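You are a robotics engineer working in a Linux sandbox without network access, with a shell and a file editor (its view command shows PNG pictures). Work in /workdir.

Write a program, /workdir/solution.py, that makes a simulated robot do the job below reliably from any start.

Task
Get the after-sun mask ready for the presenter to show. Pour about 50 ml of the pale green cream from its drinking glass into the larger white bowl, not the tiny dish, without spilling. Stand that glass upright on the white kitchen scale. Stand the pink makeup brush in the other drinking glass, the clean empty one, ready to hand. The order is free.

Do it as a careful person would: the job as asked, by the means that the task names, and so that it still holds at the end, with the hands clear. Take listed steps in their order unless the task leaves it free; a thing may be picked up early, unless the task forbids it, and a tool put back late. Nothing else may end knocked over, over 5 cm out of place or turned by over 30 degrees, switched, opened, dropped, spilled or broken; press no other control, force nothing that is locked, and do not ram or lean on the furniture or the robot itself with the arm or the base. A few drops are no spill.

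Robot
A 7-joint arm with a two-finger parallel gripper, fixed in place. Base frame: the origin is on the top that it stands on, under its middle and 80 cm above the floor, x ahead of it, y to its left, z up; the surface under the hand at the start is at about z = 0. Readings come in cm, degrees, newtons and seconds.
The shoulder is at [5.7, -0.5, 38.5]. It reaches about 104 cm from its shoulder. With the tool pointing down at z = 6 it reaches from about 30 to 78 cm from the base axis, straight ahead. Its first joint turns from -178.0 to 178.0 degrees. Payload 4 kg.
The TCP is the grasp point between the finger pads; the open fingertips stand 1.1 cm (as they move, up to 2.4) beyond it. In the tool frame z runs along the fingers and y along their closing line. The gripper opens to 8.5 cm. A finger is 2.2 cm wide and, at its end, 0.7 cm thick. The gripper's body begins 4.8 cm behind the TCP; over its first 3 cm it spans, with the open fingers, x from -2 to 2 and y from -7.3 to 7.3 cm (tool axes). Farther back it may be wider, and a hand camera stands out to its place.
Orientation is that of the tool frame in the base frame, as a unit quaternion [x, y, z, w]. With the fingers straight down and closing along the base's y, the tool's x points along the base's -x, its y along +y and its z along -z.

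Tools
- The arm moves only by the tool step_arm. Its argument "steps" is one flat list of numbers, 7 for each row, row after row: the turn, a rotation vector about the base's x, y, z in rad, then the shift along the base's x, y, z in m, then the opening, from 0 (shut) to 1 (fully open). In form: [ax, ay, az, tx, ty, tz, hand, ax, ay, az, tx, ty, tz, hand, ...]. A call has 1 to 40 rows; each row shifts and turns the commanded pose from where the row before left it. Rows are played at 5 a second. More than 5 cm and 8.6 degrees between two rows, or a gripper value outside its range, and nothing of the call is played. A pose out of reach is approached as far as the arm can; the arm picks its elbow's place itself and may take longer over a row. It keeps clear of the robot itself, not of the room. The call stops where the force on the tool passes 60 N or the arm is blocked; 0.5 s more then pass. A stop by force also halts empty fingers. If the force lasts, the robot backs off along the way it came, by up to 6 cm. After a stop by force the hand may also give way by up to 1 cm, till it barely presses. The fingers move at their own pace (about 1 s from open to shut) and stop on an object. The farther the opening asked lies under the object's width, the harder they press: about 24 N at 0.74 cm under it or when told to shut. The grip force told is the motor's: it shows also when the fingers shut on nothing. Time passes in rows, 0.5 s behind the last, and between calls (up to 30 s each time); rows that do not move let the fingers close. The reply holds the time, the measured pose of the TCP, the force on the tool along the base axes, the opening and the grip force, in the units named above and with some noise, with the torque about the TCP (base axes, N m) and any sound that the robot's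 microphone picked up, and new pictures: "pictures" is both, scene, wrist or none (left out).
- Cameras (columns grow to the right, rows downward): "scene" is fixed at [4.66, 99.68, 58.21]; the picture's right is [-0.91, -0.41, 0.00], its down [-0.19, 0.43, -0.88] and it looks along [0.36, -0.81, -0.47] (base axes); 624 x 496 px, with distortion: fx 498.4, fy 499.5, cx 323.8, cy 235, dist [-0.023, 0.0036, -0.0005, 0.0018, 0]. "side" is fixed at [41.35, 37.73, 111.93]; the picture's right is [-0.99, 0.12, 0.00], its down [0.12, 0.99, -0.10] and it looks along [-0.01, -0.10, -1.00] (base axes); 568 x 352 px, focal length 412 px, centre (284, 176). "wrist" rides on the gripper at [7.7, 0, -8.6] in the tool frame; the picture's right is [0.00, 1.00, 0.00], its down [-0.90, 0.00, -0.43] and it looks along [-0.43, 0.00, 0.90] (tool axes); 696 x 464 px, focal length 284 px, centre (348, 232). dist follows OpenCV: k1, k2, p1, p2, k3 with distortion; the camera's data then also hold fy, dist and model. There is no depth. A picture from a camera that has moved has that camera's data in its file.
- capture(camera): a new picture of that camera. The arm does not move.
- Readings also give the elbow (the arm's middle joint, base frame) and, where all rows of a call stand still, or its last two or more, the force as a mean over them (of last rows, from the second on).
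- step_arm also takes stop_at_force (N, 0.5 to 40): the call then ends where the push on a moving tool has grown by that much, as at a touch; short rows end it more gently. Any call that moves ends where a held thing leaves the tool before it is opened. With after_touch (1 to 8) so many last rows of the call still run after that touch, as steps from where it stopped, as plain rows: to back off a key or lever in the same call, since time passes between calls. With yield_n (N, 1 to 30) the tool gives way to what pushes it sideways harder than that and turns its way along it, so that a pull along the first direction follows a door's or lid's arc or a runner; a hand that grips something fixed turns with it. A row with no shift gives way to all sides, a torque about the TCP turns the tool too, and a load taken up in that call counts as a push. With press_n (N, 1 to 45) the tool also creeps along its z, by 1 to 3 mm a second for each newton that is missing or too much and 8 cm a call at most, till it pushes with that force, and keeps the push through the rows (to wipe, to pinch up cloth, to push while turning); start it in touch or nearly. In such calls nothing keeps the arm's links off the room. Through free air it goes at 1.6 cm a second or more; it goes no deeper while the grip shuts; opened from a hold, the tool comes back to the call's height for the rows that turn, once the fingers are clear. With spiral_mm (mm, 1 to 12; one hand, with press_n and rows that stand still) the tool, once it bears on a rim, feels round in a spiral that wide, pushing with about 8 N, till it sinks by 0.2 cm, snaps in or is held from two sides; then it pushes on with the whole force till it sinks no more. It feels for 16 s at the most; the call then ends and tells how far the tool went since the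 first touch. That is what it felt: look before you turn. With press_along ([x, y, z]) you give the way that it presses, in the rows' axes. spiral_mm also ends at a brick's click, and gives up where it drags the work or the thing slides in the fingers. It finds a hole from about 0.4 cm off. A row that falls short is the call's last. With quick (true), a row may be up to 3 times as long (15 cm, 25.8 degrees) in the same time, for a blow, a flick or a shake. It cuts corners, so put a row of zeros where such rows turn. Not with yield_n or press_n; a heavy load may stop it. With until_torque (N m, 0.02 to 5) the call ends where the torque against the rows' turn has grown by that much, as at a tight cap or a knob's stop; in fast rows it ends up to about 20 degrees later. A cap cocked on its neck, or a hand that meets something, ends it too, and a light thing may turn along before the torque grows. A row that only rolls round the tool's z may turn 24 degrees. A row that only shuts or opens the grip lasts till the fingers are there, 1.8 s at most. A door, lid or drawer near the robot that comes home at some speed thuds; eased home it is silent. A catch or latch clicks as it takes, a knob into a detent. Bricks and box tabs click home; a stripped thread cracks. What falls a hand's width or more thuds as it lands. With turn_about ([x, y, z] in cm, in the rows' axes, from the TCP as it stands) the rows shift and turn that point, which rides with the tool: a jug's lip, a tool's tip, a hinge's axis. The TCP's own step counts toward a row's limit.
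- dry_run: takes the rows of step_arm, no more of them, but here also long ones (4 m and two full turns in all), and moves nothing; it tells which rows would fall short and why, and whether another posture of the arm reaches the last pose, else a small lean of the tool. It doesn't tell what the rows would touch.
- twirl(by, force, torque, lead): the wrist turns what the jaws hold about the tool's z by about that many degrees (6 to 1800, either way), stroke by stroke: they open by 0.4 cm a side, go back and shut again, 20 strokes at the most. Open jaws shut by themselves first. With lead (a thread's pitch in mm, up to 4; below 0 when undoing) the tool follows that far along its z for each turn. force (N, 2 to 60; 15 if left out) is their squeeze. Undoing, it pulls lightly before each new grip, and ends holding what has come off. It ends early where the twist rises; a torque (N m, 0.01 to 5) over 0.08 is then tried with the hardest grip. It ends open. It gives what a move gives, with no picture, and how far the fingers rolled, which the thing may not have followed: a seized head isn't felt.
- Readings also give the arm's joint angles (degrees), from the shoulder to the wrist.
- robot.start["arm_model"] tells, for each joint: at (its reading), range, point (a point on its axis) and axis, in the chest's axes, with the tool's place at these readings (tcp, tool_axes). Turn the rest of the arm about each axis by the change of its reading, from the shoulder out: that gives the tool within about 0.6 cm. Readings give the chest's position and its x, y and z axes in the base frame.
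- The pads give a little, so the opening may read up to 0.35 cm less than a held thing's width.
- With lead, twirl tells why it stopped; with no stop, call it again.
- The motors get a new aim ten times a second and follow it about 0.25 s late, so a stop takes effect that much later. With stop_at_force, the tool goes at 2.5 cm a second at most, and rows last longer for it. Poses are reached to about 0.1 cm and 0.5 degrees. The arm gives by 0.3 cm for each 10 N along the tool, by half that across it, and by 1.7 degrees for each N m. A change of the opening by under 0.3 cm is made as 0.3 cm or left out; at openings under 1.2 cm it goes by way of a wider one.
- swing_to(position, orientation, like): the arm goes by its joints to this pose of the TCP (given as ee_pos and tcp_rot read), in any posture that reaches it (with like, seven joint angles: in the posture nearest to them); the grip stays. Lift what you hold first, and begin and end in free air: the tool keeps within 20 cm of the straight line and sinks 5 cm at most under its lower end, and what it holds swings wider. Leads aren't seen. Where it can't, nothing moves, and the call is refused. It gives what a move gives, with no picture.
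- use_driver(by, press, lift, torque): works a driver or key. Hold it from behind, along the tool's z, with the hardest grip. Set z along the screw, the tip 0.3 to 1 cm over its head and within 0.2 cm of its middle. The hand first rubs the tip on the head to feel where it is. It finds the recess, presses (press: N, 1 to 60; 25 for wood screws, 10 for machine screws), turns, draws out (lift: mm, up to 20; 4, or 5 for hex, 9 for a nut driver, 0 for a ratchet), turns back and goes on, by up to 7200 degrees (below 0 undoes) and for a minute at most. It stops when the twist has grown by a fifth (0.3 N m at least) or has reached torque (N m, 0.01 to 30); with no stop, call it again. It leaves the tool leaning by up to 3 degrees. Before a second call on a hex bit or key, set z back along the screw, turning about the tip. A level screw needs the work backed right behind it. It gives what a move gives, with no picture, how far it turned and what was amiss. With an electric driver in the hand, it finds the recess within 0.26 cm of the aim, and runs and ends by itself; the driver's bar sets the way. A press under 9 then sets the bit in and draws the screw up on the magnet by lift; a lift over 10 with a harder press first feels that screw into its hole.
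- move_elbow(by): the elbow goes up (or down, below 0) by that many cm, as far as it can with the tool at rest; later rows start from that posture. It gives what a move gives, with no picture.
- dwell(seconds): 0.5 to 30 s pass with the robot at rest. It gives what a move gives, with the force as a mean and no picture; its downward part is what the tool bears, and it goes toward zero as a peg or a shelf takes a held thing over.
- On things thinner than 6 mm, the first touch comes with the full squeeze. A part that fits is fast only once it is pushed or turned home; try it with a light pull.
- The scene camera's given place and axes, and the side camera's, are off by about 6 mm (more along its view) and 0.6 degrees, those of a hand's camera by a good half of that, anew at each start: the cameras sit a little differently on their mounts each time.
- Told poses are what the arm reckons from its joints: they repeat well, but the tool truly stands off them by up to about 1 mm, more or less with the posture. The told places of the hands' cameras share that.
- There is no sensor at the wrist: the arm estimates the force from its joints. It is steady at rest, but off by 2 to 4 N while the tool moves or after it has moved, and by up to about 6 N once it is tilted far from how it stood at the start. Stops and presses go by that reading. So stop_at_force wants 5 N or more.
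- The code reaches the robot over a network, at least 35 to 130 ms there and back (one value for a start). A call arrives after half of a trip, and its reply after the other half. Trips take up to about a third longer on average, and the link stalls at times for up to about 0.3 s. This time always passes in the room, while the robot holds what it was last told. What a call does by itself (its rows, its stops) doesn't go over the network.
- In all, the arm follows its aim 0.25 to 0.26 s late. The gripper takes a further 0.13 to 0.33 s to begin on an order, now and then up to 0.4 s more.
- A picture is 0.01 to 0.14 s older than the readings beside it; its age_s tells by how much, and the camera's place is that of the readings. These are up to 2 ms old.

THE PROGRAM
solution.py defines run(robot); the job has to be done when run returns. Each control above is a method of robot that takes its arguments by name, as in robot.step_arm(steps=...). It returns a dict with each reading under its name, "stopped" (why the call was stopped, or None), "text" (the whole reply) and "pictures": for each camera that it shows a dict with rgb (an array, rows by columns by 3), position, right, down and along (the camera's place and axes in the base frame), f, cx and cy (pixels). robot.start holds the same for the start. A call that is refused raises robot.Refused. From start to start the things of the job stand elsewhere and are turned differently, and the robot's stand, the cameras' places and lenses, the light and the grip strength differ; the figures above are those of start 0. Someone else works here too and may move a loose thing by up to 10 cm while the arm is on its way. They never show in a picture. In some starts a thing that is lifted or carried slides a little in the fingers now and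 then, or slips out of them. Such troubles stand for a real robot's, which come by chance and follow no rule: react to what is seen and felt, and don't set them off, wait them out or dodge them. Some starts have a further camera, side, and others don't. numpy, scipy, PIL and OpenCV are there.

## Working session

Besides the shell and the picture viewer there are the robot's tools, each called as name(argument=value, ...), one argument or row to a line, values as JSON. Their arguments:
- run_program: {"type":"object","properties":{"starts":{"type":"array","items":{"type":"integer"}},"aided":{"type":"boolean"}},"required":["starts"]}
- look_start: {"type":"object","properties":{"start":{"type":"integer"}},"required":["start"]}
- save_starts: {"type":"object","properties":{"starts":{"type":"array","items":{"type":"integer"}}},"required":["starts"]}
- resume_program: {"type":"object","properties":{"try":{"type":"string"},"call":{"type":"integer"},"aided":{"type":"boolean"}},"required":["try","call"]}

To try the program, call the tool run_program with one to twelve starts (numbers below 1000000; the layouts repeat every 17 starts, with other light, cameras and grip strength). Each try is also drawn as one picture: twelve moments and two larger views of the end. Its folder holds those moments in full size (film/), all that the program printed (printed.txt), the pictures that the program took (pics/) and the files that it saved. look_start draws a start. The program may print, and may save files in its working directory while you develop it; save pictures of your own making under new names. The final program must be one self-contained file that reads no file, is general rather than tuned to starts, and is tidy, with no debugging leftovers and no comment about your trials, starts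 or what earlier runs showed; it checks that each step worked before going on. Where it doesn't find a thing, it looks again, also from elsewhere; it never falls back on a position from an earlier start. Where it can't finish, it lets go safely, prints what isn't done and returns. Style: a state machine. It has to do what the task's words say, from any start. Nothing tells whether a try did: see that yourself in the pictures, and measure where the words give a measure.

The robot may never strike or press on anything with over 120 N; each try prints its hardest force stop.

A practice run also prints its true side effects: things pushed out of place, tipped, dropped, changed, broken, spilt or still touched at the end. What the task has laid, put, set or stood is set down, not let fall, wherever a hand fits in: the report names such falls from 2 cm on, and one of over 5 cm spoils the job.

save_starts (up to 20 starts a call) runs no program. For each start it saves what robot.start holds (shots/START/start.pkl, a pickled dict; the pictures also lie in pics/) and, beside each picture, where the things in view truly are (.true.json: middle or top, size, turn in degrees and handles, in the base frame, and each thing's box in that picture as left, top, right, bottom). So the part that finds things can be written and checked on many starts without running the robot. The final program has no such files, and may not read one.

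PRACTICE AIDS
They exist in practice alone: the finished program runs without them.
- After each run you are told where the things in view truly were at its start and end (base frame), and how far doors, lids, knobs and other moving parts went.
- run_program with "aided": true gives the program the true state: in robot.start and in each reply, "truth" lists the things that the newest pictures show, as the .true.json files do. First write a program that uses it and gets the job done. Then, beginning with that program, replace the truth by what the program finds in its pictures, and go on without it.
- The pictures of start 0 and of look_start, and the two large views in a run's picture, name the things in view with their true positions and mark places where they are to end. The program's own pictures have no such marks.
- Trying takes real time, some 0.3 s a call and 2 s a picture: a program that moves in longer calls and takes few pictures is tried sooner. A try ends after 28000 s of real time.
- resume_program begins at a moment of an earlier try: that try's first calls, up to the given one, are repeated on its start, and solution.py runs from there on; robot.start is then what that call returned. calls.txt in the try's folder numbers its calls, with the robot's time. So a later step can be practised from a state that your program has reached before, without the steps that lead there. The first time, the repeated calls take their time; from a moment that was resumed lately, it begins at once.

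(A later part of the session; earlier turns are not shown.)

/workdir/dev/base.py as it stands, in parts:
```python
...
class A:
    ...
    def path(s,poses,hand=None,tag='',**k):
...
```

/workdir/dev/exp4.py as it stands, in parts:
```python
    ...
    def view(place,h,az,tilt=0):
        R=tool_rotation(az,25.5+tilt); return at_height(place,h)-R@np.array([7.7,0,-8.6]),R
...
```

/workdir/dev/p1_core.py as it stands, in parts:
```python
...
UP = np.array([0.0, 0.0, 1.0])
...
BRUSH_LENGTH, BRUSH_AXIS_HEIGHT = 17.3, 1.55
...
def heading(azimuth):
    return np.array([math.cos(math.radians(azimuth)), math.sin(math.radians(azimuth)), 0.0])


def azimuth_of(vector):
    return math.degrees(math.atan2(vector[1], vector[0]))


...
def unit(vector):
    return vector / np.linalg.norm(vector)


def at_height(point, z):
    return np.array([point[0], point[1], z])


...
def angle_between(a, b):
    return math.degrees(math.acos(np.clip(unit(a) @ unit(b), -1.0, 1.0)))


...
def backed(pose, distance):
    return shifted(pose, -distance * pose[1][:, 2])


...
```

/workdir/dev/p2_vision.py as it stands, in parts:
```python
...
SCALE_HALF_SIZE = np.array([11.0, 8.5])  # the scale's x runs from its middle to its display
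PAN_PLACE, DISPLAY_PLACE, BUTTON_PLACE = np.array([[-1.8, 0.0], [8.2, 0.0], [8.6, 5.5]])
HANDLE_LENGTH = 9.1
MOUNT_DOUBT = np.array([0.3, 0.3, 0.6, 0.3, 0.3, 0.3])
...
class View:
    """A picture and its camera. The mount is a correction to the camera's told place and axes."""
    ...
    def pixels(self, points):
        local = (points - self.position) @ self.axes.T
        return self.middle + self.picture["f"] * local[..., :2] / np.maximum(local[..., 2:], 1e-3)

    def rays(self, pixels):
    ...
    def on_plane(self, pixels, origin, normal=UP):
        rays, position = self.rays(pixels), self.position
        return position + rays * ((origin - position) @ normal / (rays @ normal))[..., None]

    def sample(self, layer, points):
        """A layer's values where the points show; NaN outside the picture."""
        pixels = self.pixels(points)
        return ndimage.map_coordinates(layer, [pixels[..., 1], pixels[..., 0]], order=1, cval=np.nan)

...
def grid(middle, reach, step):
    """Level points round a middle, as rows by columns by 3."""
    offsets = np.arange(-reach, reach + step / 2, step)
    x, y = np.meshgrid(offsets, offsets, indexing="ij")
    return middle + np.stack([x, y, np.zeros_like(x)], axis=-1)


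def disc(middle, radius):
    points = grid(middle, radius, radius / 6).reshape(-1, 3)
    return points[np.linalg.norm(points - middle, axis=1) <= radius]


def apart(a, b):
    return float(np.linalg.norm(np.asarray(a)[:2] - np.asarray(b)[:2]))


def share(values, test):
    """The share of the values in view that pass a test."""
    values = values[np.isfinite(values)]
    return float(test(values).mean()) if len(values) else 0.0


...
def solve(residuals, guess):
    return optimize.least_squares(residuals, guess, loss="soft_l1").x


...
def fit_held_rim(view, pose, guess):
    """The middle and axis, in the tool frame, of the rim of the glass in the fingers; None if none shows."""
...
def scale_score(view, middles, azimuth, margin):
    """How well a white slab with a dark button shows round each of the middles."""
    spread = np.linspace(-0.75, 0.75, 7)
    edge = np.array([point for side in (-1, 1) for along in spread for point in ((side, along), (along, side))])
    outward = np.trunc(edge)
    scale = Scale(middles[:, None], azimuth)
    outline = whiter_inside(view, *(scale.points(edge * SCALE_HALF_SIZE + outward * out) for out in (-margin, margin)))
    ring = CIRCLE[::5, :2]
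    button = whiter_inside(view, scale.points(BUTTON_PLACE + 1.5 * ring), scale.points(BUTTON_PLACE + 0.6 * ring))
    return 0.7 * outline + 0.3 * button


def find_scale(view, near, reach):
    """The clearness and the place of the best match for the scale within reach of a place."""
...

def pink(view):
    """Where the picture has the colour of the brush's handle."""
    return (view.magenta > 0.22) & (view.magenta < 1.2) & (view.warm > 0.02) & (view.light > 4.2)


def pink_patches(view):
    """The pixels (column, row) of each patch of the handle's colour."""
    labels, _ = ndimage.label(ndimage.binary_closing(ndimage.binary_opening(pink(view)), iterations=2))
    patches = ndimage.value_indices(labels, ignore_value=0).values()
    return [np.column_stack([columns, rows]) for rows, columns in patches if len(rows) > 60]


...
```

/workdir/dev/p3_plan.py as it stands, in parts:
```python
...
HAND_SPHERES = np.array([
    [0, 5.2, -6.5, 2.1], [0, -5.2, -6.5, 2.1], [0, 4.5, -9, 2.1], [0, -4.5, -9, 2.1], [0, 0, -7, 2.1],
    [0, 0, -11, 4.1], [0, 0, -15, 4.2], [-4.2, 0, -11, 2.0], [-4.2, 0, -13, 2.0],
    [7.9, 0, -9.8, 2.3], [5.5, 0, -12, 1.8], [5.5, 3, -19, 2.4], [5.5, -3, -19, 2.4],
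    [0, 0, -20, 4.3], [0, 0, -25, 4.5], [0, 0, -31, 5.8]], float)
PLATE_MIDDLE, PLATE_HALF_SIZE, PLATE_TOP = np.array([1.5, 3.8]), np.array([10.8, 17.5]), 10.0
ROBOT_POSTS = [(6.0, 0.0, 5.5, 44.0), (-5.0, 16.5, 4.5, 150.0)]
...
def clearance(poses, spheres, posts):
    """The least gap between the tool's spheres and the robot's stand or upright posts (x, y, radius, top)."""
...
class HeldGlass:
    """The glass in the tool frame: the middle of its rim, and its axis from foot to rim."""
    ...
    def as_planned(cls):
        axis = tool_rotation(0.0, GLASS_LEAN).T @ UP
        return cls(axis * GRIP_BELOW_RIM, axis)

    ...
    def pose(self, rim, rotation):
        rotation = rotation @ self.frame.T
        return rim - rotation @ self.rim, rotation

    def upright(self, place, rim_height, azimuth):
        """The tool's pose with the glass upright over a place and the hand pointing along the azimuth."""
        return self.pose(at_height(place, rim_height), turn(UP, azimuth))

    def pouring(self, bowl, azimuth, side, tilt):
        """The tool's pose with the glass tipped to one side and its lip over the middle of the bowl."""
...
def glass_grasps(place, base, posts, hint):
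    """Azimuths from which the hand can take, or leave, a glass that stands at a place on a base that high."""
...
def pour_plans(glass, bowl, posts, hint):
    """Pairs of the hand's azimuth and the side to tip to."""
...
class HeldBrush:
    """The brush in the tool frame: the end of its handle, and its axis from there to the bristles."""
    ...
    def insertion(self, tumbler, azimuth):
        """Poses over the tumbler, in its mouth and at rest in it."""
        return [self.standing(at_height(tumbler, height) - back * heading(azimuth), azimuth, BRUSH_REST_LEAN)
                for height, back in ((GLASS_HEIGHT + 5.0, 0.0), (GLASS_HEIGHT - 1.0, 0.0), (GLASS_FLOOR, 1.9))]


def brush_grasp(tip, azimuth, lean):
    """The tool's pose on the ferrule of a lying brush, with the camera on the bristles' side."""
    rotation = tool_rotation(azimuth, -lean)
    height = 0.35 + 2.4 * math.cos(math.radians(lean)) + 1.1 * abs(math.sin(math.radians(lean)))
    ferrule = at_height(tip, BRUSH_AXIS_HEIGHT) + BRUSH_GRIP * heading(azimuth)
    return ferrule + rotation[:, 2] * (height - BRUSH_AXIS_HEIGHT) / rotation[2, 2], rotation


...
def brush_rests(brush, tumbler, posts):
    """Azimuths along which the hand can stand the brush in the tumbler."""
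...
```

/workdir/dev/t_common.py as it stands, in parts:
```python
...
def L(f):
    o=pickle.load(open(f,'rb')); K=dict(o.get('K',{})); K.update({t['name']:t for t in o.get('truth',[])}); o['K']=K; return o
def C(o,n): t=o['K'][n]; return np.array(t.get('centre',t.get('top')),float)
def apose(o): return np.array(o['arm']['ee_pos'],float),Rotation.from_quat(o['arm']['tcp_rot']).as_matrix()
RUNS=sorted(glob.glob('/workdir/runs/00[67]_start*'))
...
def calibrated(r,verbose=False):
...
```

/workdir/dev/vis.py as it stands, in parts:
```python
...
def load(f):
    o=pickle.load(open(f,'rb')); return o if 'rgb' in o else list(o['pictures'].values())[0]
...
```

```bash
cd /workdir; cat > /tmp/t4.py <<'E'
exec(open('/workdir/dev/t_common.py').read())
import collections
M={}
for r in RUNS:
    M[r]=calibrated(r)[0].mount.copy()
pickle.dump(M,open('/workdir/dev/mounts.pkl','wb'))
rows=[]
for r in RUNS:
    for f in sorted(glob.glob(r+'/s?.pkl')+glob.glob(r+'/b_look.pkl')+glob.glob(r+'/b_hover*.pkl')+glob.glob(r+'/b_pre*.pkl')+glob.glob(r+'/b_again*.pkl')):
        o=L(f); view=View(o['pictures']['wrist'],M[r]); B='makeup brush'
        if B not in o['K']: continue
        c=C(o,B); hit=0
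        for pixels in pink_patches(view):
            points = view.on_plane(pixels, BRUSH_AXIS_HEIGHT * UP); middle = points.mean(axis=0)
            along = np.linalg.svd(points - middle, full_matrices=False)[2][0]; across = np.cross(UP, along)
            length, width = (np.ptp(np.percentile(points @ way, [0.5, 99.5])) for way in (along, across))
            if not (4<length<13 and width<3): continue
            res=[]
            for way in (along,-along):
                collar = middle + way * np.percentile((points - middle) @ way, 99.0)
                ferrule, bristles = (collar + np.linspace(*span, 8)[:, None] * way for span in ((0.5, 2.8), (4.0, 6.5)))
                gold = share(view.sample(view.warm, ferrule), lambda warm: warm > 0.55)
                dark = share(view.sample(view.light, bristles) - np.median(view.sample(view.light, points)),lambda light: light < -0.5)
                res.append((gold+dark,gold,dark,(collar-c)@way,(collar-c)@across,np.nanmedian(view.sample(view.magenta,ferrule))))
            b=max(res); tr=apart(middle,c)<7; hit+=tr
            rows.append((tr,f[-22:-4],length,width,*b[1:],np.median(view.sample(view.warm,points)),np.median(view.sample(view.magenta,points)),c[2]))
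        if not hit: print('miss',f[-22:])
for tr in (True,False):
    A=np.array([x[2:] for x in rows if x[0]==tr]); print(tr,len(A),'len wid gold dark along across fmag warm mag z'); print(np.percentile(A,[0,5,50,95,100],axis=0))
for x in rows:
    if x[0] and (x[4]<0.6 or x[5]<0.7 or abs(x[7])>0.3 or x[2]<7.5) or not x[0] and x[4]+x[5]>0.6: print(x[0],x[1],np.array(x[2:]))
E
python3 /tmp/t4.py
```

```text
miss 7_start17/b_hover1.pkl
miss uns/007_start17/s2.pkl
True 60 len wid gold dark along across fmag warm mag z
[[ 6.89  0.29  0.    0.75  0.59 -0.55 -0.32  0.1   0.25  1.1 ]
 [ 7.46  0.54  0.    0.88  0.69 -0.26 -0.28  0.16  0.28  1.1 ]
 [ 8.93  1.37  0.31  1.    0.86  0.   -0.19  0.24  0.4   1.6 ]
 [ 9.55  1.55  1.    1.    1.08  0.22 -0.04  0.32  0.48  1.6 ]
 [ 9.75  1.61  1.    1.    1.11  1.05  0.08  0.33  0.51  1.6 ]]
False 134 len wid gold dark along across fmag warm mag z
[[  4.02   0.24   0.     0.   -38.76 -42.9     nan   0.27   0.27   1.6 ]
 [  4.26   0.5    0.     0.   -29.59 -27.86    nan   0.41   0.29   1.6 ]
 [  6.47   1.59   0.     0.    34.29   6.64    nan   0.59   0.66   1.6 ]
 [ 11.74   2.82   1.     1.    46.69  42.92    nan   0.81   0.93   1.6 ]
 [ 12.58   3.     1.     1.    88.52  46.5     nan   0.86   0.96   1.6 ]]
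True s/006_start1/b_pre [ 9.53  1.38  0.38  0.88  1.06  0.19 -0.19  0.2   0.51  1.6 ]
False runs/006_start1/s0 [ 7.15  1.09  0.88  0.    4.42 45.54  3.61  0.55  0.55  1.6 ]
False runs/006_start1/s1 [ 4.18  1.52  0.    1.   31.1  22.45  0.09  0.51  0.51  1.6 ]
True runs/006_start1/s2 [ 9.75  1.55  0.    1.    0.91 -0.03 -0.12  0.21  0.43  1.6 ]
False runs/006_start1/s2 [ 4.26  1.82  0.25  1.   38.99  1.97 -0.16  0.5   0.54  1.6 ]
False runs/006_start2/s0 [ 6.7   1.9   1.    0.   39.25  6.21  0.22  0.61  0.57  1.6 ]
False runs/006_start2/s0 [  5.94   2.52   1.     0.   -11.47  40.27   2.29   0.81   0.94   1.6 ]
True runs/006_start2/s1 [ 8.88  1.51  0.    1.    0.89  0.02 -0.08  0.2   0.32  1.6 ]
False runs/006_start2/s1 [11.36  1.    0.    1.   41.36 10.82  0.03  0.54  0.8   1.6 ]
False runs/006_start2/s1 [ 7.38  2.24  0.    1.   44.38 24.4   0.04  0.54  0.5   1.6 ]
False runs/006_start2/s1 [ 6.47  2.33  0.    1.   46.   33.28  0.16  0.39  0.31  1.6 ]
True runs/006_start2/s2 [ 8.62  1.47  0.    1.    0.75 -0.01 -0.1   0.17  0.28  1.6 ]
False runs/006_start2/s2 [ 7.25  2.34  0.    1.   39.88  0.92  0.03  0.53  0.55  1.6 ]
False runs/006_start2/s2 [ 4.11  1.28  0.    1.   42.2  35.44  0.01  0.39  0.28  1.6 ]
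False 006_start3/b_hover [ 9.35  1.25  0.    1.   23.9  -9.31  0.    0.54  0.8   1.6 ]
False 006_start3/b_hover [ 6.4   0.57  0.88  0.   20.12  1.99  0.06  0.51  0.8   1.6 ]
False s/006_start3/b_pre [ 4.74  0.77  1.    0.   21.48  0.18 -0.69  0.58  0.91  1.6 ]
True runs/006_start3/s0 [ 8.78  1.4   0.12  1.    0.97 -0.25 -0.12  0.26  0.34  1.6 ]
False runs/006_start3/s1 [ 5.66  1.04  0.    1.   24.16  1.7  -0.07  0.59  0.5   1.6 ]
False runs/006_start3/s1 [11.62  1.36  0.    1.   25.25  3.35  0.03  0.53  0.81  1.6 ]
True runs/006_start3/s1 [ 9.1   1.47  0.    1.    0.98  0.03 -0.08  0.25  0.35  1.6 ]
False runs/006_start3/s1 [ 5.44  1.3   0.88  0.   18.82  7.54 -0.44  0.56  0.74  1.6 ]
False runs/006_start3/s1 [11.29  2.39  0.    1.   40.57  4.29  0.07  0.52  0.45  1.6 ]
True runs/006_start3/s2 [ 9.34  1.52  0.12  1.    1.09  0.01 -0.21  0.26  0.4   1.6 ]
False runs/006_start3/s2 [ 6.03  1.91  0.    1.   23.5  12.29  0.04  0.58  0.54  1.6 ]
False runs/006_start3/s2 [10.14  1.38  0.    0.75 23.66 -2.18  0.02  0.53  0.84  1.6 ]
True 7_start17/b_hover0 [ 7.04  0.47  0.5   1.    0.87 -0.55 -0.18  0.19  0.3   1.6 ]
False 007_start17/b_look [ 9.    2.42  1.    0.   40.92 -4.42  1.15  0.59  0.77  1.6 ]
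True 007_start17/b_look [ 7.6   1.4   0.    1.    1.   -0.03 -0.11  0.13  0.28  1.6 ]
True start17/b_pre0_3.5 [7.9  1.42 0.   1.   1.04 0.15 0.08 0.21 0.33 1.1 ]
True 7_start17/b_pre0_8 [ 8.43  1.33  0.    1.    0.93 -0.   -0.1   0.17  0.32  1.6 ]
True start17/b_pre1_3.5 [ 7.99  1.28  0.    1.    0.85  0.59 -0.08  0.2   0.36  1.1 ]
True 7_start17/b_pre1_8 [ 6.89  0.29  1.    1.    0.86  1.05 -0.17  0.1   0.25  1.1 ]
True 7_start17/b_pre1_8 [ 7.47  0.38  1.    1.    0.83  0.07 -0.22  0.15  0.31  1.1 ]
False uns/007_start17/s0 [ 7.89  2.83  0.75  0.   17.54 26.68  0.88  0.61  0.62  1.6 ]
True uns/007_start17/s0 [ 9.19  1.5   0.38  1.    1.08 -0.07 -0.2   0.2   0.35  1.6 ]
False uns/007_start17/s1 [ 7.28  2.49  0.75  1.   36.76  5.7   1.06  0.56  0.55  1.6 ]
False uns/007_start17/s1 [ 4.4   1.11  1.    0.    5.35 39.02  2.88  0.66  0.8   1.6 ]
True uns/007_start17/s1 [ 7.26  1.56  0.    1.    0.82  0.22 -0.14  0.16  0.27  1.6 ]
False uns/007_start17/s1 [ 7.24  2.5   0.    1.   48.53 30.04  0.05  0.41  0.29  1.6 ]
False uns/007_start17/s2 [ 8.6   2.63  0.    1.   39.21  0.06  0.04  0.57  0.5   1.6 ]
False uns/007_start17/s2 [  6.61   1.05   0.     1.    35.63 -11.39   0.04   0.59   0.73   1.6 ]
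False uns/007_start17/s2 [  7.79   0.84   0.     1.    38.15 -11.46   0.04   0.62   0.68   1.6 ]
True 07_start4/b_hover0 [ 8.77  1.29  0.    1.    0.71 -0.18 -0.08  0.28  0.36  1.6 ]
False 07_start4/b_hover0 [  4.13   1.12   0.     0.62  15.49 -33.43   0.02   0.52   0.7    1.6 ]
False _start4/b_pre0_3.5 [11.72  1.83  1.    0.   52.22  6.42  1.56  0.65  0.76  1.6 ]
True 07_start4/b_pre0_8 [ 8.29  1.28  0.    1.    0.67 -0.26 -0.16  0.31  0.42  1.6 ]
False runs/007_start4/s0 [ 5.71  1.93  1.    0.   42.98 -0.25  0.25  0.66  0.59  1.6 ]
False runs/007_start4/s0 [  4.4    1.96   1.     0.   -12.25  43.95   1.31   0.86   0.88   1.6 ]
False runs/007_start4/s0 [ 10.31   2.83   0.62   0.   -34.13 -41.43   0.47   0.46   0.31   1.6 ]
False runs/007_start4/s1 [ 4.04  1.55  1.    1.   42.81  4.62  0.9   0.66  0.47  1.6 ]
False runs/007_start4/s1 [11.76  1.84  0.    1.   47.24  4.68  0.01  0.62  0.77  1.6 ]
False runs/007_start4/s1 [ 9.29  1.61  0.    1.   44.05 27.52  0.01  0.66  0.49  1.6 ]
False runs/007_start4/s1 [ 5.39  1.81  0.    1.   33.77 44.    0.28  0.49  0.28  1.6 ]
False runs/007_start4/s2 [ 6.85  1.58  0.    1.   45.4   5.62  0.02  0.63  0.49  1.6 ]
True 07_start5/b_hover0 [ 8.74  1.32  0.    1.    1.03 -0.07 -0.08  0.29  0.37  1.6 ]
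False 07_start5/b_hover0 [12.05  2.74  0.    1.   38.93  6.86  0.02  0.62  0.66  1.6 ]
False /007_start5/b_look [  5.97   0.34   0.75   0.   -31.38  -4.3    1.09   0.63   0.75   1.6 ]
False /007_start5/b_look [ 4.66  0.46  1.    0.12 -8.5  34.9   1.79  0.83  0.91  1.6 ]
False /007_start5/b_look [  8.75   2.59   0.12   1.   -32.52  15.58   0.04   0.68   0.73   1.6 ]
True _start5/b_pre0_3.5 [ 7.93  1.24  0.    1.    0.91 -0.03 -0.22  0.33  0.45  1.6 ]
True 07_start5/b_pre0_8 [ 8.32  1.26  0.    1.    0.93 -0.06 -0.05  0.32  0.43  1.6 ]
False 07_start5/b_pre0_8 [ 6.23  2.99  0.38  1.   38.37 -4.05  0.23  0.61  0.44  1.6 ]
False 07_start5/b_pre0_8 [  4.49   2.92   0.38   1.    37.51 -12.53   1.54   0.8    0.82   1.6 ]
False runs/007_start5/s0 [ 6.37  2.12  1.    0.   -4.73 36.66  1.19  0.85  0.83  1.6 ]
True runs/007_start5/s0 [ 8.93  1.29  0.38  1.    0.99  0.08 -0.22  0.32  0.41  1.6 ]
False runs/007_start5/s1 [10.99  1.04  0.    1.   36.8   6.39  0.02  0.62  0.83  1.6 ]
False runs/007_start5/s1 [ 4.1   1.37  0.    1.   39.55 28.77  0.06  0.48  0.32  1.6 ]
True runs/007_start5/s2 [ 9.54  1.37  0.5   0.75  0.86 -0.2  -0.2   0.31  0.37  1.6 ]
False runs/007_start5/s2 [ 6.71  1.84  0.    1.   35.19  7.52 -0.03  0.63  0.49  1.6 ]
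False runs/007_start5/s2 [ 7.78  0.98  0.    1.   34.14 -6.88  0.02  0.65  0.8   1.6 ]
False runs/007_start5/s2 [ 6.53  2.86  0.12  0.88 -9.42 35.02  0.07  0.82  0.69  1.6 ]
True 07_start6/b_hover0 [ 8.85  1.39  0.    1.    0.95 -0.01 -0.1   0.24  0.44  1.6 ]
False 07_start6/b_hover0 [  4.48   2.06   0.     1.    50.77 -29.31   0.14   0.54   0.65   1.6 ]
False /007_start6/b_look [ 6.3   1.76  0.88  0.75 -4.8  42.78  2.66  0.78  0.96  1.6 ]
True _start6/b_pre0_3.5 [ 8.05  1.31  0.    1.    0.92  0.1  -0.2   0.25  0.49  1.6 ]
True 07_start6/b_pre0_8 [ 8.42  1.34  0.    1.    0.96  0.1  -0.18  0.25  0.47  1.6 ]
False runs/007_start6/s0 [ 7.5   1.55  0.88  0.    9.58 44.62  3.46  0.61  0.56  1.6 ]
False runs/007_start6/s0 [  4.68   1.33   1.     0.    33.31 -27.19   1.38   0.55   0.59   1.6 ]
False runs/007_start6/s1 [  8.01   0.76   0.88   0.   -37.53   2.21   0.55   0.56   0.73   1.6 ]
True runs/007_start6/s2 [ 9.7   1.52  0.12  1.    0.8   0.05 -0.15  0.24  0.4   1.6 ]
False runs/007_start6/s2 [ 9.11  2.24  0.    1.   43.83  8.1  -0.02  0.54  0.61  1.6 ]
True 07_start7/b_hover0 [ 8.68  1.35  0.    1.    0.83  0.02 -0.22  0.27  0.37  1.6 ]
False 07_start7/b_hover0 [  5.01   2.17   0.     1.    35.57 -24.21   0.01   0.53   0.79   1.6 ]
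False 07_start7/b_hover0 [  5.27   2.82   0.     1.    -7.72 -37.61   0.02   0.76   0.76   1.6 ]
False /007_start7/b_look [ 6.53  0.38  0.5   1.   37.39 -2.78  1.05  0.6   0.81  1.6 ]
False /007_start7/b_look [10.7   0.63  0.38  1.   38.8  -1.81  0.15  0.58  0.95  1.6 ]
False /007_start7/b_look [  5.13   0.59   1.     1.   -11.93  35.67   1.33   0.65   0.73   1.6 ]
False /007_start7/b_look [  6.05   2.52   0.     1.   -36.49  16.74   0.85   0.61   0.6    1.6 ]
True _start7/b_pre0_3.5 [ 7.92  1.23  0.25  1.    0.76  0.07 -0.01  0.29  0.46  1.6 ]
False 07_start7/b_pre0_8 [ 6.69  1.87  0.    1.   34.41 -0.7   0.05  0.58  0.63  1.6 ]
False runs/007_start7/s0 [ 7.12  2.35  1.    0.   -2.69 38.79  1.84  0.75  0.8   1.6 ]
False runs/007_start7/s0 [ 6.2   2.17  1.    0.   36.18 10.32  1.94  0.63  0.66  1.6 ]
True runs/007_start7/s0 [ 8.93  1.38  0.    1.    0.75  0.   -0.18  0.27  0.37  1.6 ]
True runs/007_start7/s1 [ 9.11  1.46  0.25  1.    0.82  0.22 -0.22  0.27  0.4   1.6 ]
False runs/007_start7/s1 [11.33  0.87  0.    1.   38.33  8.4   0.    0.61  0.75  1.6 ]
False runs/007_start7/s2 [ 7.81  1.72  0.    1.   36.31  4.49 -0.01  0.58  0.55  1.6 ]
False runs/007_start7/s2 [ 4.74  0.58  0.    1.   31.47 -9.23  0.    0.61  0.78  1.6 ]
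False runs/007_start7/s2 [ 6.47  0.72  0.    1.   34.17 -9.99  0.03  0.63  0.7   1.6 ]
True 07_start8/b_hover0 [ 8.62  1.34  0.    1.    0.74  0.02 -0.14  0.19  0.33  1.6 ]
True /007_start8/b_look [ 9.12  1.37  0.    1.    0.9   0.14 -0.2   0.2   0.33  1.6 ]
False /007_start8/b_look [ 4.66  0.24  1.    0.   41.72 -3.68  1.19  0.54  0.72  1.6 ]
False /007_start8/b_look [ 4.68  1.04  1.    0.   -8.83 39.43  1.22  0.7   0.86  1.6 ]
True _start8/b_pre0_3.5 [ 7.96  1.26  0.    1.    0.79  0.01 -0.04  0.23  0.4   1.6 ]
True 07_start8/b_pre0_8 [ 8.27  1.28  0.    1.    0.83  0.   -0.03  0.18  0.35  1.6 ]
False runs/007_start8/s0 [ 4.42  0.58  1.    0.   -8.43 39.02  2.45  0.79  0.96  1.6 ]
False runs/007_start8/s1 [11.11  0.96  0.    1.   41.71  6.25  0.03  0.54  0.82  1.6 ]
True runs/007_start8/s1 [ 8.72  1.4   0.    1.    0.73 -0.02 -0.08  0.18  0.3   1.6 ]
False runs/007_start8/s1 [ 6.57  1.43  0.    1.   39.37 24.52  0.03  0.57  0.48  1.6 ]
True runs/007_start8/s2 [ 8.43  1.36  0.    1.    0.59 -0.07 -0.07  0.18  0.31  1.6 ]
False runs/007_start8/s2 [ 7.45  2.35  0.    1.   40.5   5.16  0.04  0.55  0.53  1.6 ]
False runs/007_start8/s2 [  5.6    2.72   0.     1.    46.67 -26.06   0.02   0.44   0.44   1.6 ]/tmp/t4.py:24: RuntimeWarning: All-NaN slice encountered
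  res.append((gold+dark,gold,dark,(collar-c)@way,(collar-c)@across,np.nanmedian(view.sample(view.magenta,ferrule))))
```

```bash
cd /workdir; python3 - <<'E'
s=open('dev/p2_vision.py').read()
s=s.replace("HANDLE_LENGTH = 9.1","HANDLE_LENGTH = 9.5")
s=s[:s.index("def pink(view):")]
s=s.replace('''    return 0.7 * outline + 0.3 * button
''','''    face = view.sample(view.warm, scale.points(edge * SCALE_HALF_SIZE * 0.7))
    return (0.7 * outline + 0.3 * button) * (1.0 - (abs(face) > 0.22).mean(axis=-1))
''')
s+='''def pink_patches(view, points, gap):
    """Masks over a grid of points, one for each patch with the colour of the brush's handle."""
    magenta, warm, light = (view.sample(layer, points) for layer in (view.magenta, view.warm, view.light))
    pink = ndimage.binary_opening((magenta > 0.16) & (magenta < 0.9) & (warm > 0.0) & (warm < 0.45) & (light > 4.0))
    labels, count = ndimage.label(ndimage.binary_closing(pink, iterations=gap))
    return [labels == label for label in range(1, count + 1) if (labels == label).sum() > 150]


def find_brush(view, near, reach):
    """The end of the handle and the azimuth toward the bristles of a lying brush; None if none shows."""
    plane = grid(at_height(near, BRUSH_AXIS_HEIGHT), reach + HANDLE_LENGTH, 0.12)
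    best = (0.6, None)
    for patch in pink_patches(view, plane, 3):
        points = plane[patch]
        middle = points.mean(axis=0)
        along = np.linalg.svd(points - middle, full_matrices=False)[2][0]
        length, width = (np.ptp(np.percentile(points @ way, [1, 99])) for way in (along, np.cross(UP, along)))
        if not (6.0 < length < 11.0 and 0.8 < width < 2.0 and np.median(view.sample(view.warm, points)) < 0.39):
            continue
        shade = np.median(view.sample(view.light, points)) - 0.5
        for way in (along, -along):
            collar = middle + way * np.percentile((points - middle) @ way, 99.5)
            ferrule, bristles = disc(collar + 1.5 * way, 0.6), disc(collar + 5.2 * way, 1.0)
            dark = share(view.sample(view.light, bristles), lambda light: light < shade)
            brown = share(view.sample(view.warm, bristles), lambda warm: warm > 0.06)
            gold = share(view.sample(view.magenta, ferrule), lambda magenta: magenta < -0.04)
            if dark * (brown + gold) > best[0]:
                best = (dark * (brown + gold), (collar - HANDLE_LENGTH * way, azimuth_of(way)))
    return best[1]


def fit_held_brush(view, pose, guess):
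    """The handle's end and the axis, in the tool frame, of the brush in the fingers; None if it isn't there."""
    position, rotation = pose
    along, across = np.meshgrid(np.arange(-7.0, 13.0, 0.06), np.arange(-2.0, 2.01, 0.06), indexing="ij")
    plane = position + (guess.tip + along[..., None] * guess.axis + across[..., None] * guess.frame[:, 1]) @ rotation.T
    patches = pink_patches(view, plane, 4)
    if not patches:
        return None
    patch = max(patches, key=np.sum)
    points, along = plane[patch], along[patch]
    camera = (view.position - position) @ rotation
    rays = [unit((points[end].mean(axis=0) - position) @ rotation - camera)
            for end in (along < along.min() + 0.3, along > along.max() - 0.4)]
    expected = guess.tip, guess.tip + (HANDLE_LENGTH - 0.3) * guess.axis

    def ends(distances):
        return [camera + ray * distance for ray, distance in zip(rays, distances)]

    def residuals(distances):
        tip, collar = ends(distances)
        return np.concatenate([[(np.linalg.norm(collar - tip) - HANDLE_LENGTH + 0.3) / 0.3],
                               (tip - expected[0]) / 3.0, (collar - expected[1]) / 0.6])
    tip, collar = ends(solve(residuals, [np.linalg.norm(end - camera) for end in expected]))
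    return tip, unit(collar - tip)


def find_tall_things(views, near, reach):
    """Posts (x, y, radius, top) where two views agree on a vivid colour high over the table and none objects."""
    tops = np.zeros(grid(near, reach, 1.0).shape[:2])
    for height in np.arange(5.0, 23.0, 1.0):
        points = grid(at_height(near, height), reach, 1.0)
        magenta, light = (np.array([view.sample(getattr(view, name), points) for view in views])
                          for name in ("magenta", "light"))
        vivid = magenta > 0.6
        tops[(vivid.sum(axis=0) >= 2) & ~(~vivid & (light > 4.6)).any(axis=0)] = height
    places = grid(near, reach, 1.0)
    tall = (tops > 0) & (tops == ndimage.maximum_filter(tops, 3))
    return [(*place[:2], 3.0, top + 1.0) for place, top in zip(places[tall], tops[tall])]
'''
open('dev/p2_vision.py','w').write(s)
E
cat >> dev/t_common.py <<'E'
MOUNTS=pickle.load(open('/workdir/dev/mounts.pkl','rb'))
def V(f): o=L(f); return o,View(o['pictures']['wrist'],MOUNTS[os.path.dirname(f)])
E
cat > /tmp/t4.py <<'E'
exec(open('/workdir/dev/t_common.py').read())
B='makeup brush'; E=[]
for r in RUNS:
    K=L(r+'/s1.pkl')['K']
    for f in sorted(glob.glob(r+'/s?.pkl')+glob.glob(r+'/b_look.pkl')+glob.glob(r+'/b_hover*.pkl')+glob.glob(r+'/b_pre*.pkl')+glob.glob(r+'/b_again*.pkl')):
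        o,view=V(f); o['K']={**K,**o['K']}; c=C(o,B); b=find_brush(view,np.array([52,35,0]),40)
        if b is None: print('miss',f[-20:]); continue
        e=b[0]+8.65*heading(b[1])-c; x=(e@heading(b[1]),e@heading(b[1]+90),(b[1]-o['K'][B]['yaw']+90)%180-90); E.append(x)
        if abs(x[0])>0.6 or abs(x[1])>0.35 or abs(x[2])>3: print(f[-22:],np.array(x))
    views=[V(f'{r}/s{k}.pkl')[1] for k in range(3)]; P=np.array(find_tall_things(views,np.array([58,30,0]),42)); Kx=L(sorted(glob.glob(r+'/b_end.pkl'))[0])['K']
    from scipy.cluster.hierarchy import fclusterdata
    lab=fclusterdata(P[:,:2],4,'distance') if len(P)>1 else np.ones(len(P))
    print(r[-8:],[(P[lab==l,:2].mean(0).round().tolist(),int((lab==l).sum()),float(P[lab==l,3].max())) for l in set(lab)],Kx.get('after sun lotion pump bottle',{}).get('centre'))
print(np.percentile(E,[0,5,50,95,100],axis=0))
for r in RUNS:
    K=L(r+'/s1.pkl')['K']; out=[]
    for k in range(3):
        o,v=V(f'{r}/s{k}.pkl'); s,b=find_scale(v,np.array([52,35,0]),45); out.append(f'{s:.2f}'+('' if apart(b.pan,K['kitchen scale pan']['top'] if 'kitchen scale pan' in K else [57,54])<7 else 'X'))
    print(*out,end=' | ')
E
python3 /tmp/t4.py
```

```text
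6_start1 [([70.0, 51.0], 2, 16.0), ([55.0, 4.0], 6, 21.0), ([64.0, 4.0], 2, 6.0), ([60.0, 18.0], 14, 23.0), ([60.0, 10.0], 2, 13.0), ([69.0, 20.0], 1, 15.0), ([60.0, -6.0], 1, 7.0)] [70.0, 51.6, 8.9]
6_start2 [([73.0, 19.0], 2, 15.0), ([65.0, 23.0], 15, 23.0), ([68.0, 14.0], 2, 11.0), ([61.0, 7.0], 1, 16.0), ([47.0, 2.0], 1, 17.0)] [77.1, 58.7, 8.9]
6_start3 [([64.0, 10.0], 2, 15.0), ([67.0, 25.0], 17, 23.0), ([77.0, 24.0], 2, 15.0), ([50.0, 1.0], 1, 13.0)] [80.6, 62.2, 8.9]
07_start17/b_again.pkl [ 0.01 -0.29  4.42]
7_start17/b_hover1.pkl [-0.09 -0.16  5.89]
start17/b_pre0_3.5.pkl [ 0.2  -0.19  4.16]
start17/b_pre1_3.5.pkl [ 0.   -0.58  4.43]
7_start17/b_pre1_8.pkl [ 0.02 -0.53  4.5 ]
_start17 [([71.0, 18.0], 2, 16.0), ([63.0, 20.0], 9, 23.0), ([59.0, 3.0], 1, 8.0), ([67.0, 7.0], 1, 6.0)] [73.5, 55.2, 8.9]
7_start4 [([73.0, 20.0], 2, 16.0), ([65.0, 22.0], 13, 23.0), ([67.0, 13.0], 3, 11.0), ([63.0, 5.0], 1, 6.0)] [77.1, 58.7, 8.9]
7_start5 [([48.0, 6.0], 1, 23.0), ([51.0, 3.0], 1, 19.0), ([62.0, 25.0], 10, 23.0), ([71.0, 24.0], 1, 15.0), ([66.0, 14.0], 2, 7.0), ([58.0, 11.0], 1, 16.0)] [73.5, 62.2, 8.9]
7_start6 [([70.0, 18.0], 2, 15.0), ([61.0, 18.0], 14, 23.0), ([60.0, 11.0], 1, 13.0), ([66.0, 12.0], 1, 15.0), ([64.0, 4.0], 2, 6.0), ([60.0, -8.0], 3, 8.0), ([56.0, 0.0], 3, 15.0), ([70.0, 50.0], 1, 17.0)] [70.0, 51.6, 8.9]
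7_start7 [([62.0, -5.0], 3, 10.0), ([59.0, 3.0], 1, 8.0), ([63.0, 21.0], 12, 23.0), ([66.0, 7.0], 2, 7.0), ([65.0, 13.0], 1, 14.0), ([71.0, 18.0], 1, 15.0)] [73.5, 55.2, 8.9]
7_start8 [([74.0, 20.0], 2, 14.0), ([68.0, 13.0], 3, 11.0), ([65.0, 23.0], 13, 23.0), ([61.0, 7.0], 1, 16.0)] [77.1, 58.7, 8.9]
[[-0.18 -0.58 -1.52]
 [-0.07 -0.27 -1.08]
 [ 0.08 -0.01 -0.15]
 [ 0.28  0.22  4.42]
 [ 0.34  0.26  5.89]]
1.00 1.00 0.90 | 0.99 0.85 0.69 | 1.00 0.75 0.64X | 0.98 0.99 0.81 | 0.99 0.82 0.63 | 0.93 0.87 0.62X | 1.00 0.99 0.93 | 1.00 1.00 0.85 | 1.00 0.88 0.57X | 
```

```bash
cd /workdir
cat lay.py | head -30; cat > /tmp/t5.py <<'E'
exec(open('/workdir/dev/t_common.py').read())
import json
rng=np.random.default_rng(0); glass=HeldGlass.as_planned(); out=[]
for s in range(17):
    K={}
    for f in glob.glob(f'/workdir/shots/{s}/pics/*.true.json'):
        j=json.load(open(f)); j=j if isinstance(j,list) else j.get('things',j.get('truth'))
        K.update({t['name']:t for t in j})
    o={'K':K}
    try: g,b,S,t,br=[C(o,n) for n in (G,'mixing bowl','kitchen scale pan','tumbler','makeup brush')]
    except KeyError as e: print(s,'no',e); continue
    ball=C(o,'pink rugby ball') if 'pink rugby ball' in K else None
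    bot=C(o,'after sun lotion pump bottle') if 'after sun lotion pump bottle' in K else np.r_[ball[:2]+[2,38.5],0]
    if ball is None: ball=np.r_[bot[:2]-[2,38.5],0]
    X={'ball':[(*(ball[:2]+k*3.5*heading(-132)[:2]),5,10.4) for k in (-1,0,1)],'bot':[(*bot[:2],3.4,15),(*bot[:2],2,21)]}
    row={}
    for trial in range(7):
        mv=lambda p:p+(0 if trial==0 else heading(rng.uniform(0,360))*rng.uniform(4,10))
        g2,b2,t2=mv(g),mv(b),mv(t)
        def gap(poses,sph,name):
            for k,v in X.items():
                global ROBOT_POSTS,PLATE_TOP
                keep=ROBOT_POSTS,PLATE_TOP; ROBOT_POSTS=[(-500,0,1,1)]; PLATE_TOP=-99
                row.setdefault(name+k,[]).append(clearance(poses,sph,v)); ROBOT_POSTS,PLATE_TOP=keep
        P=lambda *a:[(*p[:2],r,h) for p,r,h in a]
        az=glass_grasps(g2,0,P((b,7.5,6.8),(t,4,9.2)),80)
        if az: p=glass.upright(g2,9.2,az[0]); gap([p,backed(p,4),backed(p,8)],HAND_SPHERES,'g')
        pl=pour_plans(glass,b2,P((b2,7.5,6.8),(t,4,9.2)),70)
        if pl: gap([glass.pouring(b2,*pl[0],x) for x in (0,45,90,120)],HAND_SPHERES,'p')
        p,R=brush_grasp(br,0,10); hb=HeldBrush(R.T@(at_height(br,1.55)-p),R.T@heading(0))
        az=brush_rests(hb,t2,P((b,7.5,6.8),(S,4,11)))
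        if az: ps=hb.insertion(t2,az[0]); gap(ps,np.vstack([HAND_SPHERES,np.append(hb.tip+14.8*hb.axis,3.0)]),'t')
    print(s,' '.join(f'{k}:{v[0]:.0f}/{min(v):.0f}' for k,v in row.items()))
E
python3 /tmp/t5.py 2>&1 | tail -20
```

```text
import pickle, json, glob, numpy as np, sys
from PIL import Image, ImageDraw
ids=[int(a) for a in sys.argv[1:]] or range(17)
for i in ids:
    s=pickle.load(open(f'shots/{i}/start.pkl','rb'))
    T={}
    for f in glob.glob(f'shots/{i}/pics/*.true.json'):
        for t in json.load(open(f))['things']: T[t['name']]=t
    print(i, s['ee_pos'], s['tcp_rot'], list(s['pictures']), s['joint angles'])
    for c,p in s['pictures'].items(): print('    ',c,p['position'],p['along'],p['f'],p['rgb'].shape,p.get('dist'))
    for n in ['glass of mask cream','mixing bowl','kitchen scale pan','makeup brush','tumbler']:
        t=T.get(n)
        print('      ',n, t and (t.get('centre',t.get('top')),t['size'],t['yaw']))
    print('      other',[n for n in T if n not in ['glass of mask cream','mixing bowl','kitchen scale pan','makeup brush','tumbler']])
0 gball:6/5 gbot:28/25 pball:20/14 pbot:32/25 tball:8/3 tbot:7/6
Traceback (most recent call last):
  File "/tmp/t5.py", line 13, in <module>
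    bot=C(o,'after sun lotion pump bottle') if 'after sun lotion pump bottle' in K else np.r_[ball[:2]+[2,38.5],0]
                                                                                              ~~~~^^^^
TypeError: 'NoneType' object is not subscriptable
```

```bash
cd /workdir; python3 - <<'E'
s=open('/tmp/t5.py').read()
s=s.replace("    ball=C(o,'pink rugby ball') if 'pink rugby ball' in K else None","    ball=C(o,'pink rugby ball') if 'pink rugby ball' in K else np.r_[S[:2]+[14.7,-35.5],0]")
open('/tmp/t5.py','w').write(s)
E
python3 /tmp/t5.py 2>&1 | tail -17; python3 - <<'E'
import pickle
for s in range(17):
    p=pickle.load(open(f'/workdir/shots/{s}/start.pkl','rb'))['pictures']['scene']; print([round(x) for x in p['position']],round(p['f']),p.get('model'),(p.get('dist') or [0])[0],end=' | ')
E
```

```text
0 gball:6/5 gbot:28/25 pball:20/14 pbot:32/25 tball:8/3 tbot:7/6
1 gball:19/11 gbot:48/38 pball:18/14 pbot:28/24 tball:10/7 tbot:18/12
2 gball:14/6 gbot:44/33 pball:15/13 pbot:30/22 tball:7/3 tbot:15/9
3 gball:30/22 gbot:61/55 pball:14/13 pbot:27/23 tball:9/4 tbot:5/0
4 gball:19/7 gbot:50/42 pball:18/14 pbot:37/29 tball:8/3 tbot:13/7
5 gball:14/9 gbot:45/38 pball:15/13 pbot:31/25 tball:4/3 tbot:15/8
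6 gball:22/12 gbot:51/39 pball:15/12 pbot:26/20 tball:6/3 tbot:10/6
7 gball:29/22 gbot:56/53 pball:12/7 pbot:30/24 tball:5/1 tbot:14/7
8 gball:11/3 gbot:39/26 pball:15/14 pbot:36/28 tball:6/4 tbot:22/16
9 gball:5/3 gbot:31/29 pball:18/14 pbot:45/37 tball:4/3 tbot:16/8
10 gball:19/10 gbot:51/39 pball:15/13 pbot:29/27 tball:6/2 tbot:19/15
11 gball:6/5 gbot:30/27 pball:16/13 pbot:44/31 tball:5/2 tbot:22/12
12 gball:15/8 gbot:44/34 pball:18/14 pbot:25/20 tball:6/4 tbot:9/4
13 gball:17/9 gbot:48/41 pball:14/13 pbot:33/27 tball:9/5 tbot:6/-0
14 gball:23/17 gbot:49/45 pball:14/12 pbot:28/20 tball:9/4 tbot:6/-3
15 gball:18/14 gbot:48/42 pball:15/15 pbot:28/23 tball:8/5 tbot:6/1
16 gball:24/16 gbot:53/45 pball:14/12 pbot:20/16 tball:9/4 tbot:9/9Traceback (most recent call last):
  File "<stdin>", line 3, in <module>
ValueError: The truth value of an array with more than one element is ambiguous. Use a.any() or a.all()
```

```bash
cd /workdir; python3 - <<'E'
import pickle
for s in range(17):
    p=pickle.load(open(f'/workdir/shots/{s}/start.pkl','rb'))['pictures']['scene']; print([round(x) for x in p['position']],round(p['f']),p.get('model'),p['dist'][0] if 'dist' in p else None,end=' | ')
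s=open('dev/p2_vision.py').read()
s=s.replace('''        return self.middle + self.picture["f"] * local[..., :2] / np.maximum(local[..., 2:], 1e-3)
''','''        slopes = local[..., :2] / np.maximum(local[..., 2:], 1e-3)
        if "dist" in self.picture:
            slopes *= 1.0 + self.picture["dist"][0] * np.minimum((slopes ** 2).sum(axis=-1, keepdims=True), 1.0)
        return self.middle + self.picture["f"] * slopes
''')
s=s[:s.index("def find_tall_things")]
s+='''def find_tall_things(scene, views, near, reach):
    """Posts (x, y, radius, top) where a vivid colour shows over the table both from the side and from above."""
    from_side = ndimage.maximum_filter(scene.magenta * (scene.light > 3.6), 9)
    places = grid(at_height(near, 0.0), reach, 1.0)
    tops = np.zeros(places.shape[:2])
    for height in np.arange(6.0, 23.0, 1.0):
        points = places + height * UP
        magenta, light = (np.array([view.sample(getattr(view, name), points) for view in views])
                          for name in ("magenta", "light"))
        plain = (magenta < 0.4) & (light > 4.6)
        tops[(scene.sample(from_side, points) > 0.6) & (magenta > 0.6).any(axis=0) & ~plain.any(axis=0)] = height
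    tall = (tops > 0) & (tops == ndimage.maximum_filter(tops, 3))
    return [(*place[:2], 2.5, top) for place, top in zip(places[tall], tops[tall])]
'''
open('dev/p2_vision.py','w').write(s)
E
cat > /tmp/t6.py <<'E'
exec(open('/workdir/dev/t_common.py').read())
from scipy.cluster.hierarchy import fclusterdata
print()
for r in RUNS:
    n=int(r.split('start')[1]); j=json=None
    import json; from PIL import Image
    p=json.load(open(r+'/pics/000_scene.json')); p={k:np.array(v) if isinstance(v,list) else v for k,v in p.items()}; p['rgb']=np.array(Image.open(r+'/pics/000_scene.png').convert('RGB'))
    if 'f' not in p: print(p.keys())
    views=[V(f'{r}/s{k}.pkl')[1] for k in range(3)]; P=np.array(find_tall_things(View(p,np.zeros(6)),views,np.array([58,30,0]),42)); Kx=L(r+'/b_end.pkl')['K']
    if len(P)<2: print(P); continue
    lab=fclusterdata(P[:,:2],4,'distance')
    print(r[-8:],[(P[lab==l,:2].mean(0).round().astype(int).tolist(),int((lab==l).sum()),int(P[lab==l,3].max())) for l in set(lab)],Kx.get('after sun lotion pump bottle',{}).get('centre'))
E
python3 /tmp/t6.py
cat > /tmp/t7.py <<'E'
exec(open('/workdir/dev/t_common.py').read())
MOUNTS.update({f'/workdir/runs/0{k}_start6':MOUNTS['/workdir/runs/007_start6'] for k in ('09','10')})
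g0=HeldGlass.as_planned()
for r in MOUNTS:
    out=[]
    for f in sorted(glob.glob(r+'/grasp?.pkl')+glob.glob(r+'/held?.pkl')+glob.glob(r+'/way*.pkl')+glob.glob(r+'/p?_[0147]*.pkl'),key=os.path.getmtime)[:9]:
        o,v=V(f); pose=apose(o); t0=time.time(); x=fit_held_rim(v,pose,g0)
        if x is None: out.append(os.path.basename(f)[:-4]+' NONE'); continue
        c=pose[1].T@(C(o,G)-pose[0]); e=x[0]-4.47*x[1]-c
        out.append(f"{os.path.basename(f)[:-4]} {math.degrees(math.atan2(np.cross(g0.axis,x[1])[1],g0.axis@x[1])):.1f} ({angle_between(pose[1]@x[1],UP):.0f}/{o['K'][G]['tilt']}) {e[0]:.1f},{e[2]:.1f}")
    print(r[-10:],' | '.join(out))
print(time.time()-t0)
E
python3 /tmp/t7.py
```

```text
[5, 100, 58] 498 radial -0.023 | [76, -45, 49] 651 radial -0.023 | [64, -42, 41] 672 radial -0.023 | [78, -45, 53] 491 radial -0.023 | [-21, 90, 48] 506 radial -0.023 | [49, -48, 51] 646 radial -0.023 | [-5, 93, 56] 605 radial -0.023 | [0, 101, 49] 664 radial -0.023 | [126, -12, 40] 672 radial -0.023 | [-19, 89, 51] 527 radial -0.023 | [-7, 93, 44] 548 radial -0.023 | [112, -5, 52] 672 radial -0.023 | [-20, 84, 43] 530 radial -0.023 | [70, -46, 56] 535 radial -0.023 | [-72, 62, 52] 672 radial -0.023 | [5, 106, 47] 637 radial -0.023 | [116, -7, 56] 641 radial -0.023 | 
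6_start1 [([67, 13], 15, 13), ([54, -6], 2, 13), ([43, -7], 3, 8)] [70.0, 51.6, 8.9]
6_start2 [([71, 19], 9, 11)] [77.1, 58.7, 8.9]
6_start3 [([78, 23], 21, 13), ([54, -2], 5, 13), ([61, -3], 12, 13)] [80.6, 62.2, 8.9]
_start17 [([68, 55], 2, 22), ([69, 18], 53, 22), ([46, -8], 6, 9)] [73.5, 55.2, 8.9]
7_start4 [([71, 21], 81, 22), ([73, 58], 1, 19), ([78, 60], 1, 14)] [77.1, 58.7, 8.9]
7_start5 [([72, 62], 3, 20), ([71, 23], 20, 13), ([43, 0], 1, 9), ([47, -2], 1, 13)] [73.5, 62.2, 8.9]
7_start6 [([68, 52], 8, 21), ([65, 15], 50, 22), ([40, 3], 2, 13), ([38, -8], 1, 8)] [70.0, 51.6, 8.9]
7_start7 [([43, -8], 1, 7), ([46, -4], 1, 8), ([68, 18], 49, 22), ([59, 2], 2, 7), ([55, 10], 1, 10), ([71, 56], 1, 20)] [73.5, 55.2, 8.9]
7_start8 [([73, 21], 45, 12), ([61, -6], 7, 11)] [77.1, 58.7, 8.9]
006_start1 grasp0 -1.2 (2/0) 0.1,-0.4 | held0 2.8 (3/1) -0.0,0.2 | grasp1 2.6 (3/0) 0.0,0.2 | p0_00 3.4 (3/0) 0.1,0.2 | p0_75 0.0 (75/75) 0.2,-0.2 | p0_0 0.0 (98/98) 0.1,-0.2 | p0_1 0.0 (98/98) 0.1,-0.2 | held1 2.7 (3/0) 0.0,0.2 | grasp2 2.5 (2/0) -0.0,0.1
006_start2 grasp0 3.2 (3/0) 0.1,0.4 | held0 4.2 (4/2) 0.1,0.6 | grasp1 2.9 (3/0) 0.1,0.4 | p0_00 4.1 (4/1) 0.1,0.5 | p0_75 0.8 (74/76) 0.2,0.1 | p0_0 -0.9 (98/99) 0.2,-0.0 | p0_1 -1.0 (98/99) 0.2,0.0 | held1 4.6 (5/1) 0.2,0.6 | grasp2 2.8 (3/0) 0.1,0.3
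006_start3 grasp0 2.6 (2/0) 0.0,0.2 | held0 NONE | grasp1 5.1 (5/0) 0.0,0.4 | p0_00 0.0 (0/0) 0.1,-0.3 | p0_75 0.7 (75/75) 0.1,-0.2 | p0_0 0.0 (98/98) 0.1,-0.2 | p0_1 0.0 (98/98) 0.1,-0.2 | held1 NONE | grasp2 2.7 (3/0) 0.1,0.2
07_start17 wayS0 3.8 (4/0) 0.2,0.3 | held0 3.5 (4/0) 0.2,0.3 | wayB 1.9 (2/0) 0.1,0.2 | p0_00 1.9 (2/0) 0.3,0.2 | p0_45 0.5 (45/45) 0.2,-0.0 | p0_75 1.2 (75/75) 0.2,0.1 | p0_1 -1.7 (101/100) 0.2,-0.2 | wayS1 5.8 (6/0) -0.0,0.5 | held1 6.0 (6/0) 0.2,0.5
007_start4 wayS0 -13.4 (13/0) -0.4,1.6 | held0 1.9 (2/0) -0.1,0.2 | wayB -9.8 (9/1) -0.3,0.9 | p0_00 NONE | p0_45 2.4 (44/45) -0.1,0.3 | p0_75 -2.3 (76/75) 0.1,-0.5 | p0_1 -1.9 (101/100) 0.1,-0.3 | wayS1 -2.2 (2/1) 0.0,-0.4 | held1 -4.2 (4/0) 0.2,-0.6
007_start5 wayS0 1.3 (1/0) -0.0,0.4 | held0 4.7 (4/0) 0.1,0.7 | wayB 2.1 (2/0) 0.0,0.4 | p0_00 2.5 (3/0) 0.0,0.4 | p0_45 2.1 (44/44) 0.1,0.4 | p0_75 1.8 (75/75) 0.0,0.3 | p0_1 -0.7 (100/100) 0.1,0.1 | wayS1 2.3 (2/0) -0.0,0.4 | held1 4.9 (5/0) 0.1,0.6
007_start6 wayS0 3.3 (3/0) 0.0,0.4 | held0 6.9 (7/0) 0.1,0.8 | wayB 4.8 (5/0) 0.0,0.7 | p0_00 5.1 (5/1) 0.1,0.7 | p0_45 2.9 (44/44) -0.0,0.5 | p0_75 3.3 (74/74) -0.1,0.5 | p0_1 0.4 (100/99) 0.2,0.2 | wayS1 4.1 (4/1) 0.0,0.6 | held1 6.8 (7/1) 0.2,0.8
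007_start7 wayS0 2.4 (2/2) -0.0,0.4 | held0 NONE | wayB 4.0 (4/1) -0.0,0.4 | p0_00 4.7 (5/2) 0.0,0.5 | p0_45 3.4 (44/45) -0.0,0.4 | p0_75 3.4 (74/75) -0.1,0.4 | p0_1 0.7 (100/100) 0.0,0.1 | wayS1 NONE | held1 NONE
007_start8 wayS0 2.5 (2/0) 0.1,0.3 | held0 5.7 (6/0) 0.1,0.6 | wayB 4.1 (4/0) 0.1,0.4 | p0_00 3.6 (4/0) 0.1,0.5 | p0_45 2.8 (44/45) 0.1,0.3 | p0_75 2.4 (74/75) 0.1,0.3 | p0_1 2.4 (99/100) 0.0,0.3 | wayS1 -2.1 (2/0) 0.3,-0.3 | held1 -0.4 (0/0) 0.3,-0.1
009_start6 p0_45 3.7 (44/45) 0.1,0.5 | p0_1 3.0 (71/72) 0.0,0.3 | held2 NONE | p1_45 3.0 (44/45) 0.0,0.5 | p1_1 1.3 (95/96) 0.1,0.1 | held3 6.9 (7/1) 0.1,0.7 | p2_45 2.9 (44/45) 0.0,0.5 | p2_1 3.2 (103/102) 0.0,0.3 | held4 NONE
010_start6 p0_45 3.7 (44/45) 0.1,0.5 | p0_1 5.0 (77/76) 0.0,0.3 | held2 8.6 (8/1) 0.1,0.8 | p1_45 3.0 (44/45) 0.0,0.4 | p1_1 3.4 (81/82) 0.0,0.4 | held3 6.9 (7/0) 0.2,0.8 | p2_45 -1.1 (45/47) -0.0,0.5 | p2_1 -1.4 (85/87) 0.0,0.5 | held4 2.2 (2/5) 0.0,0.8
0.24935460090637207
```

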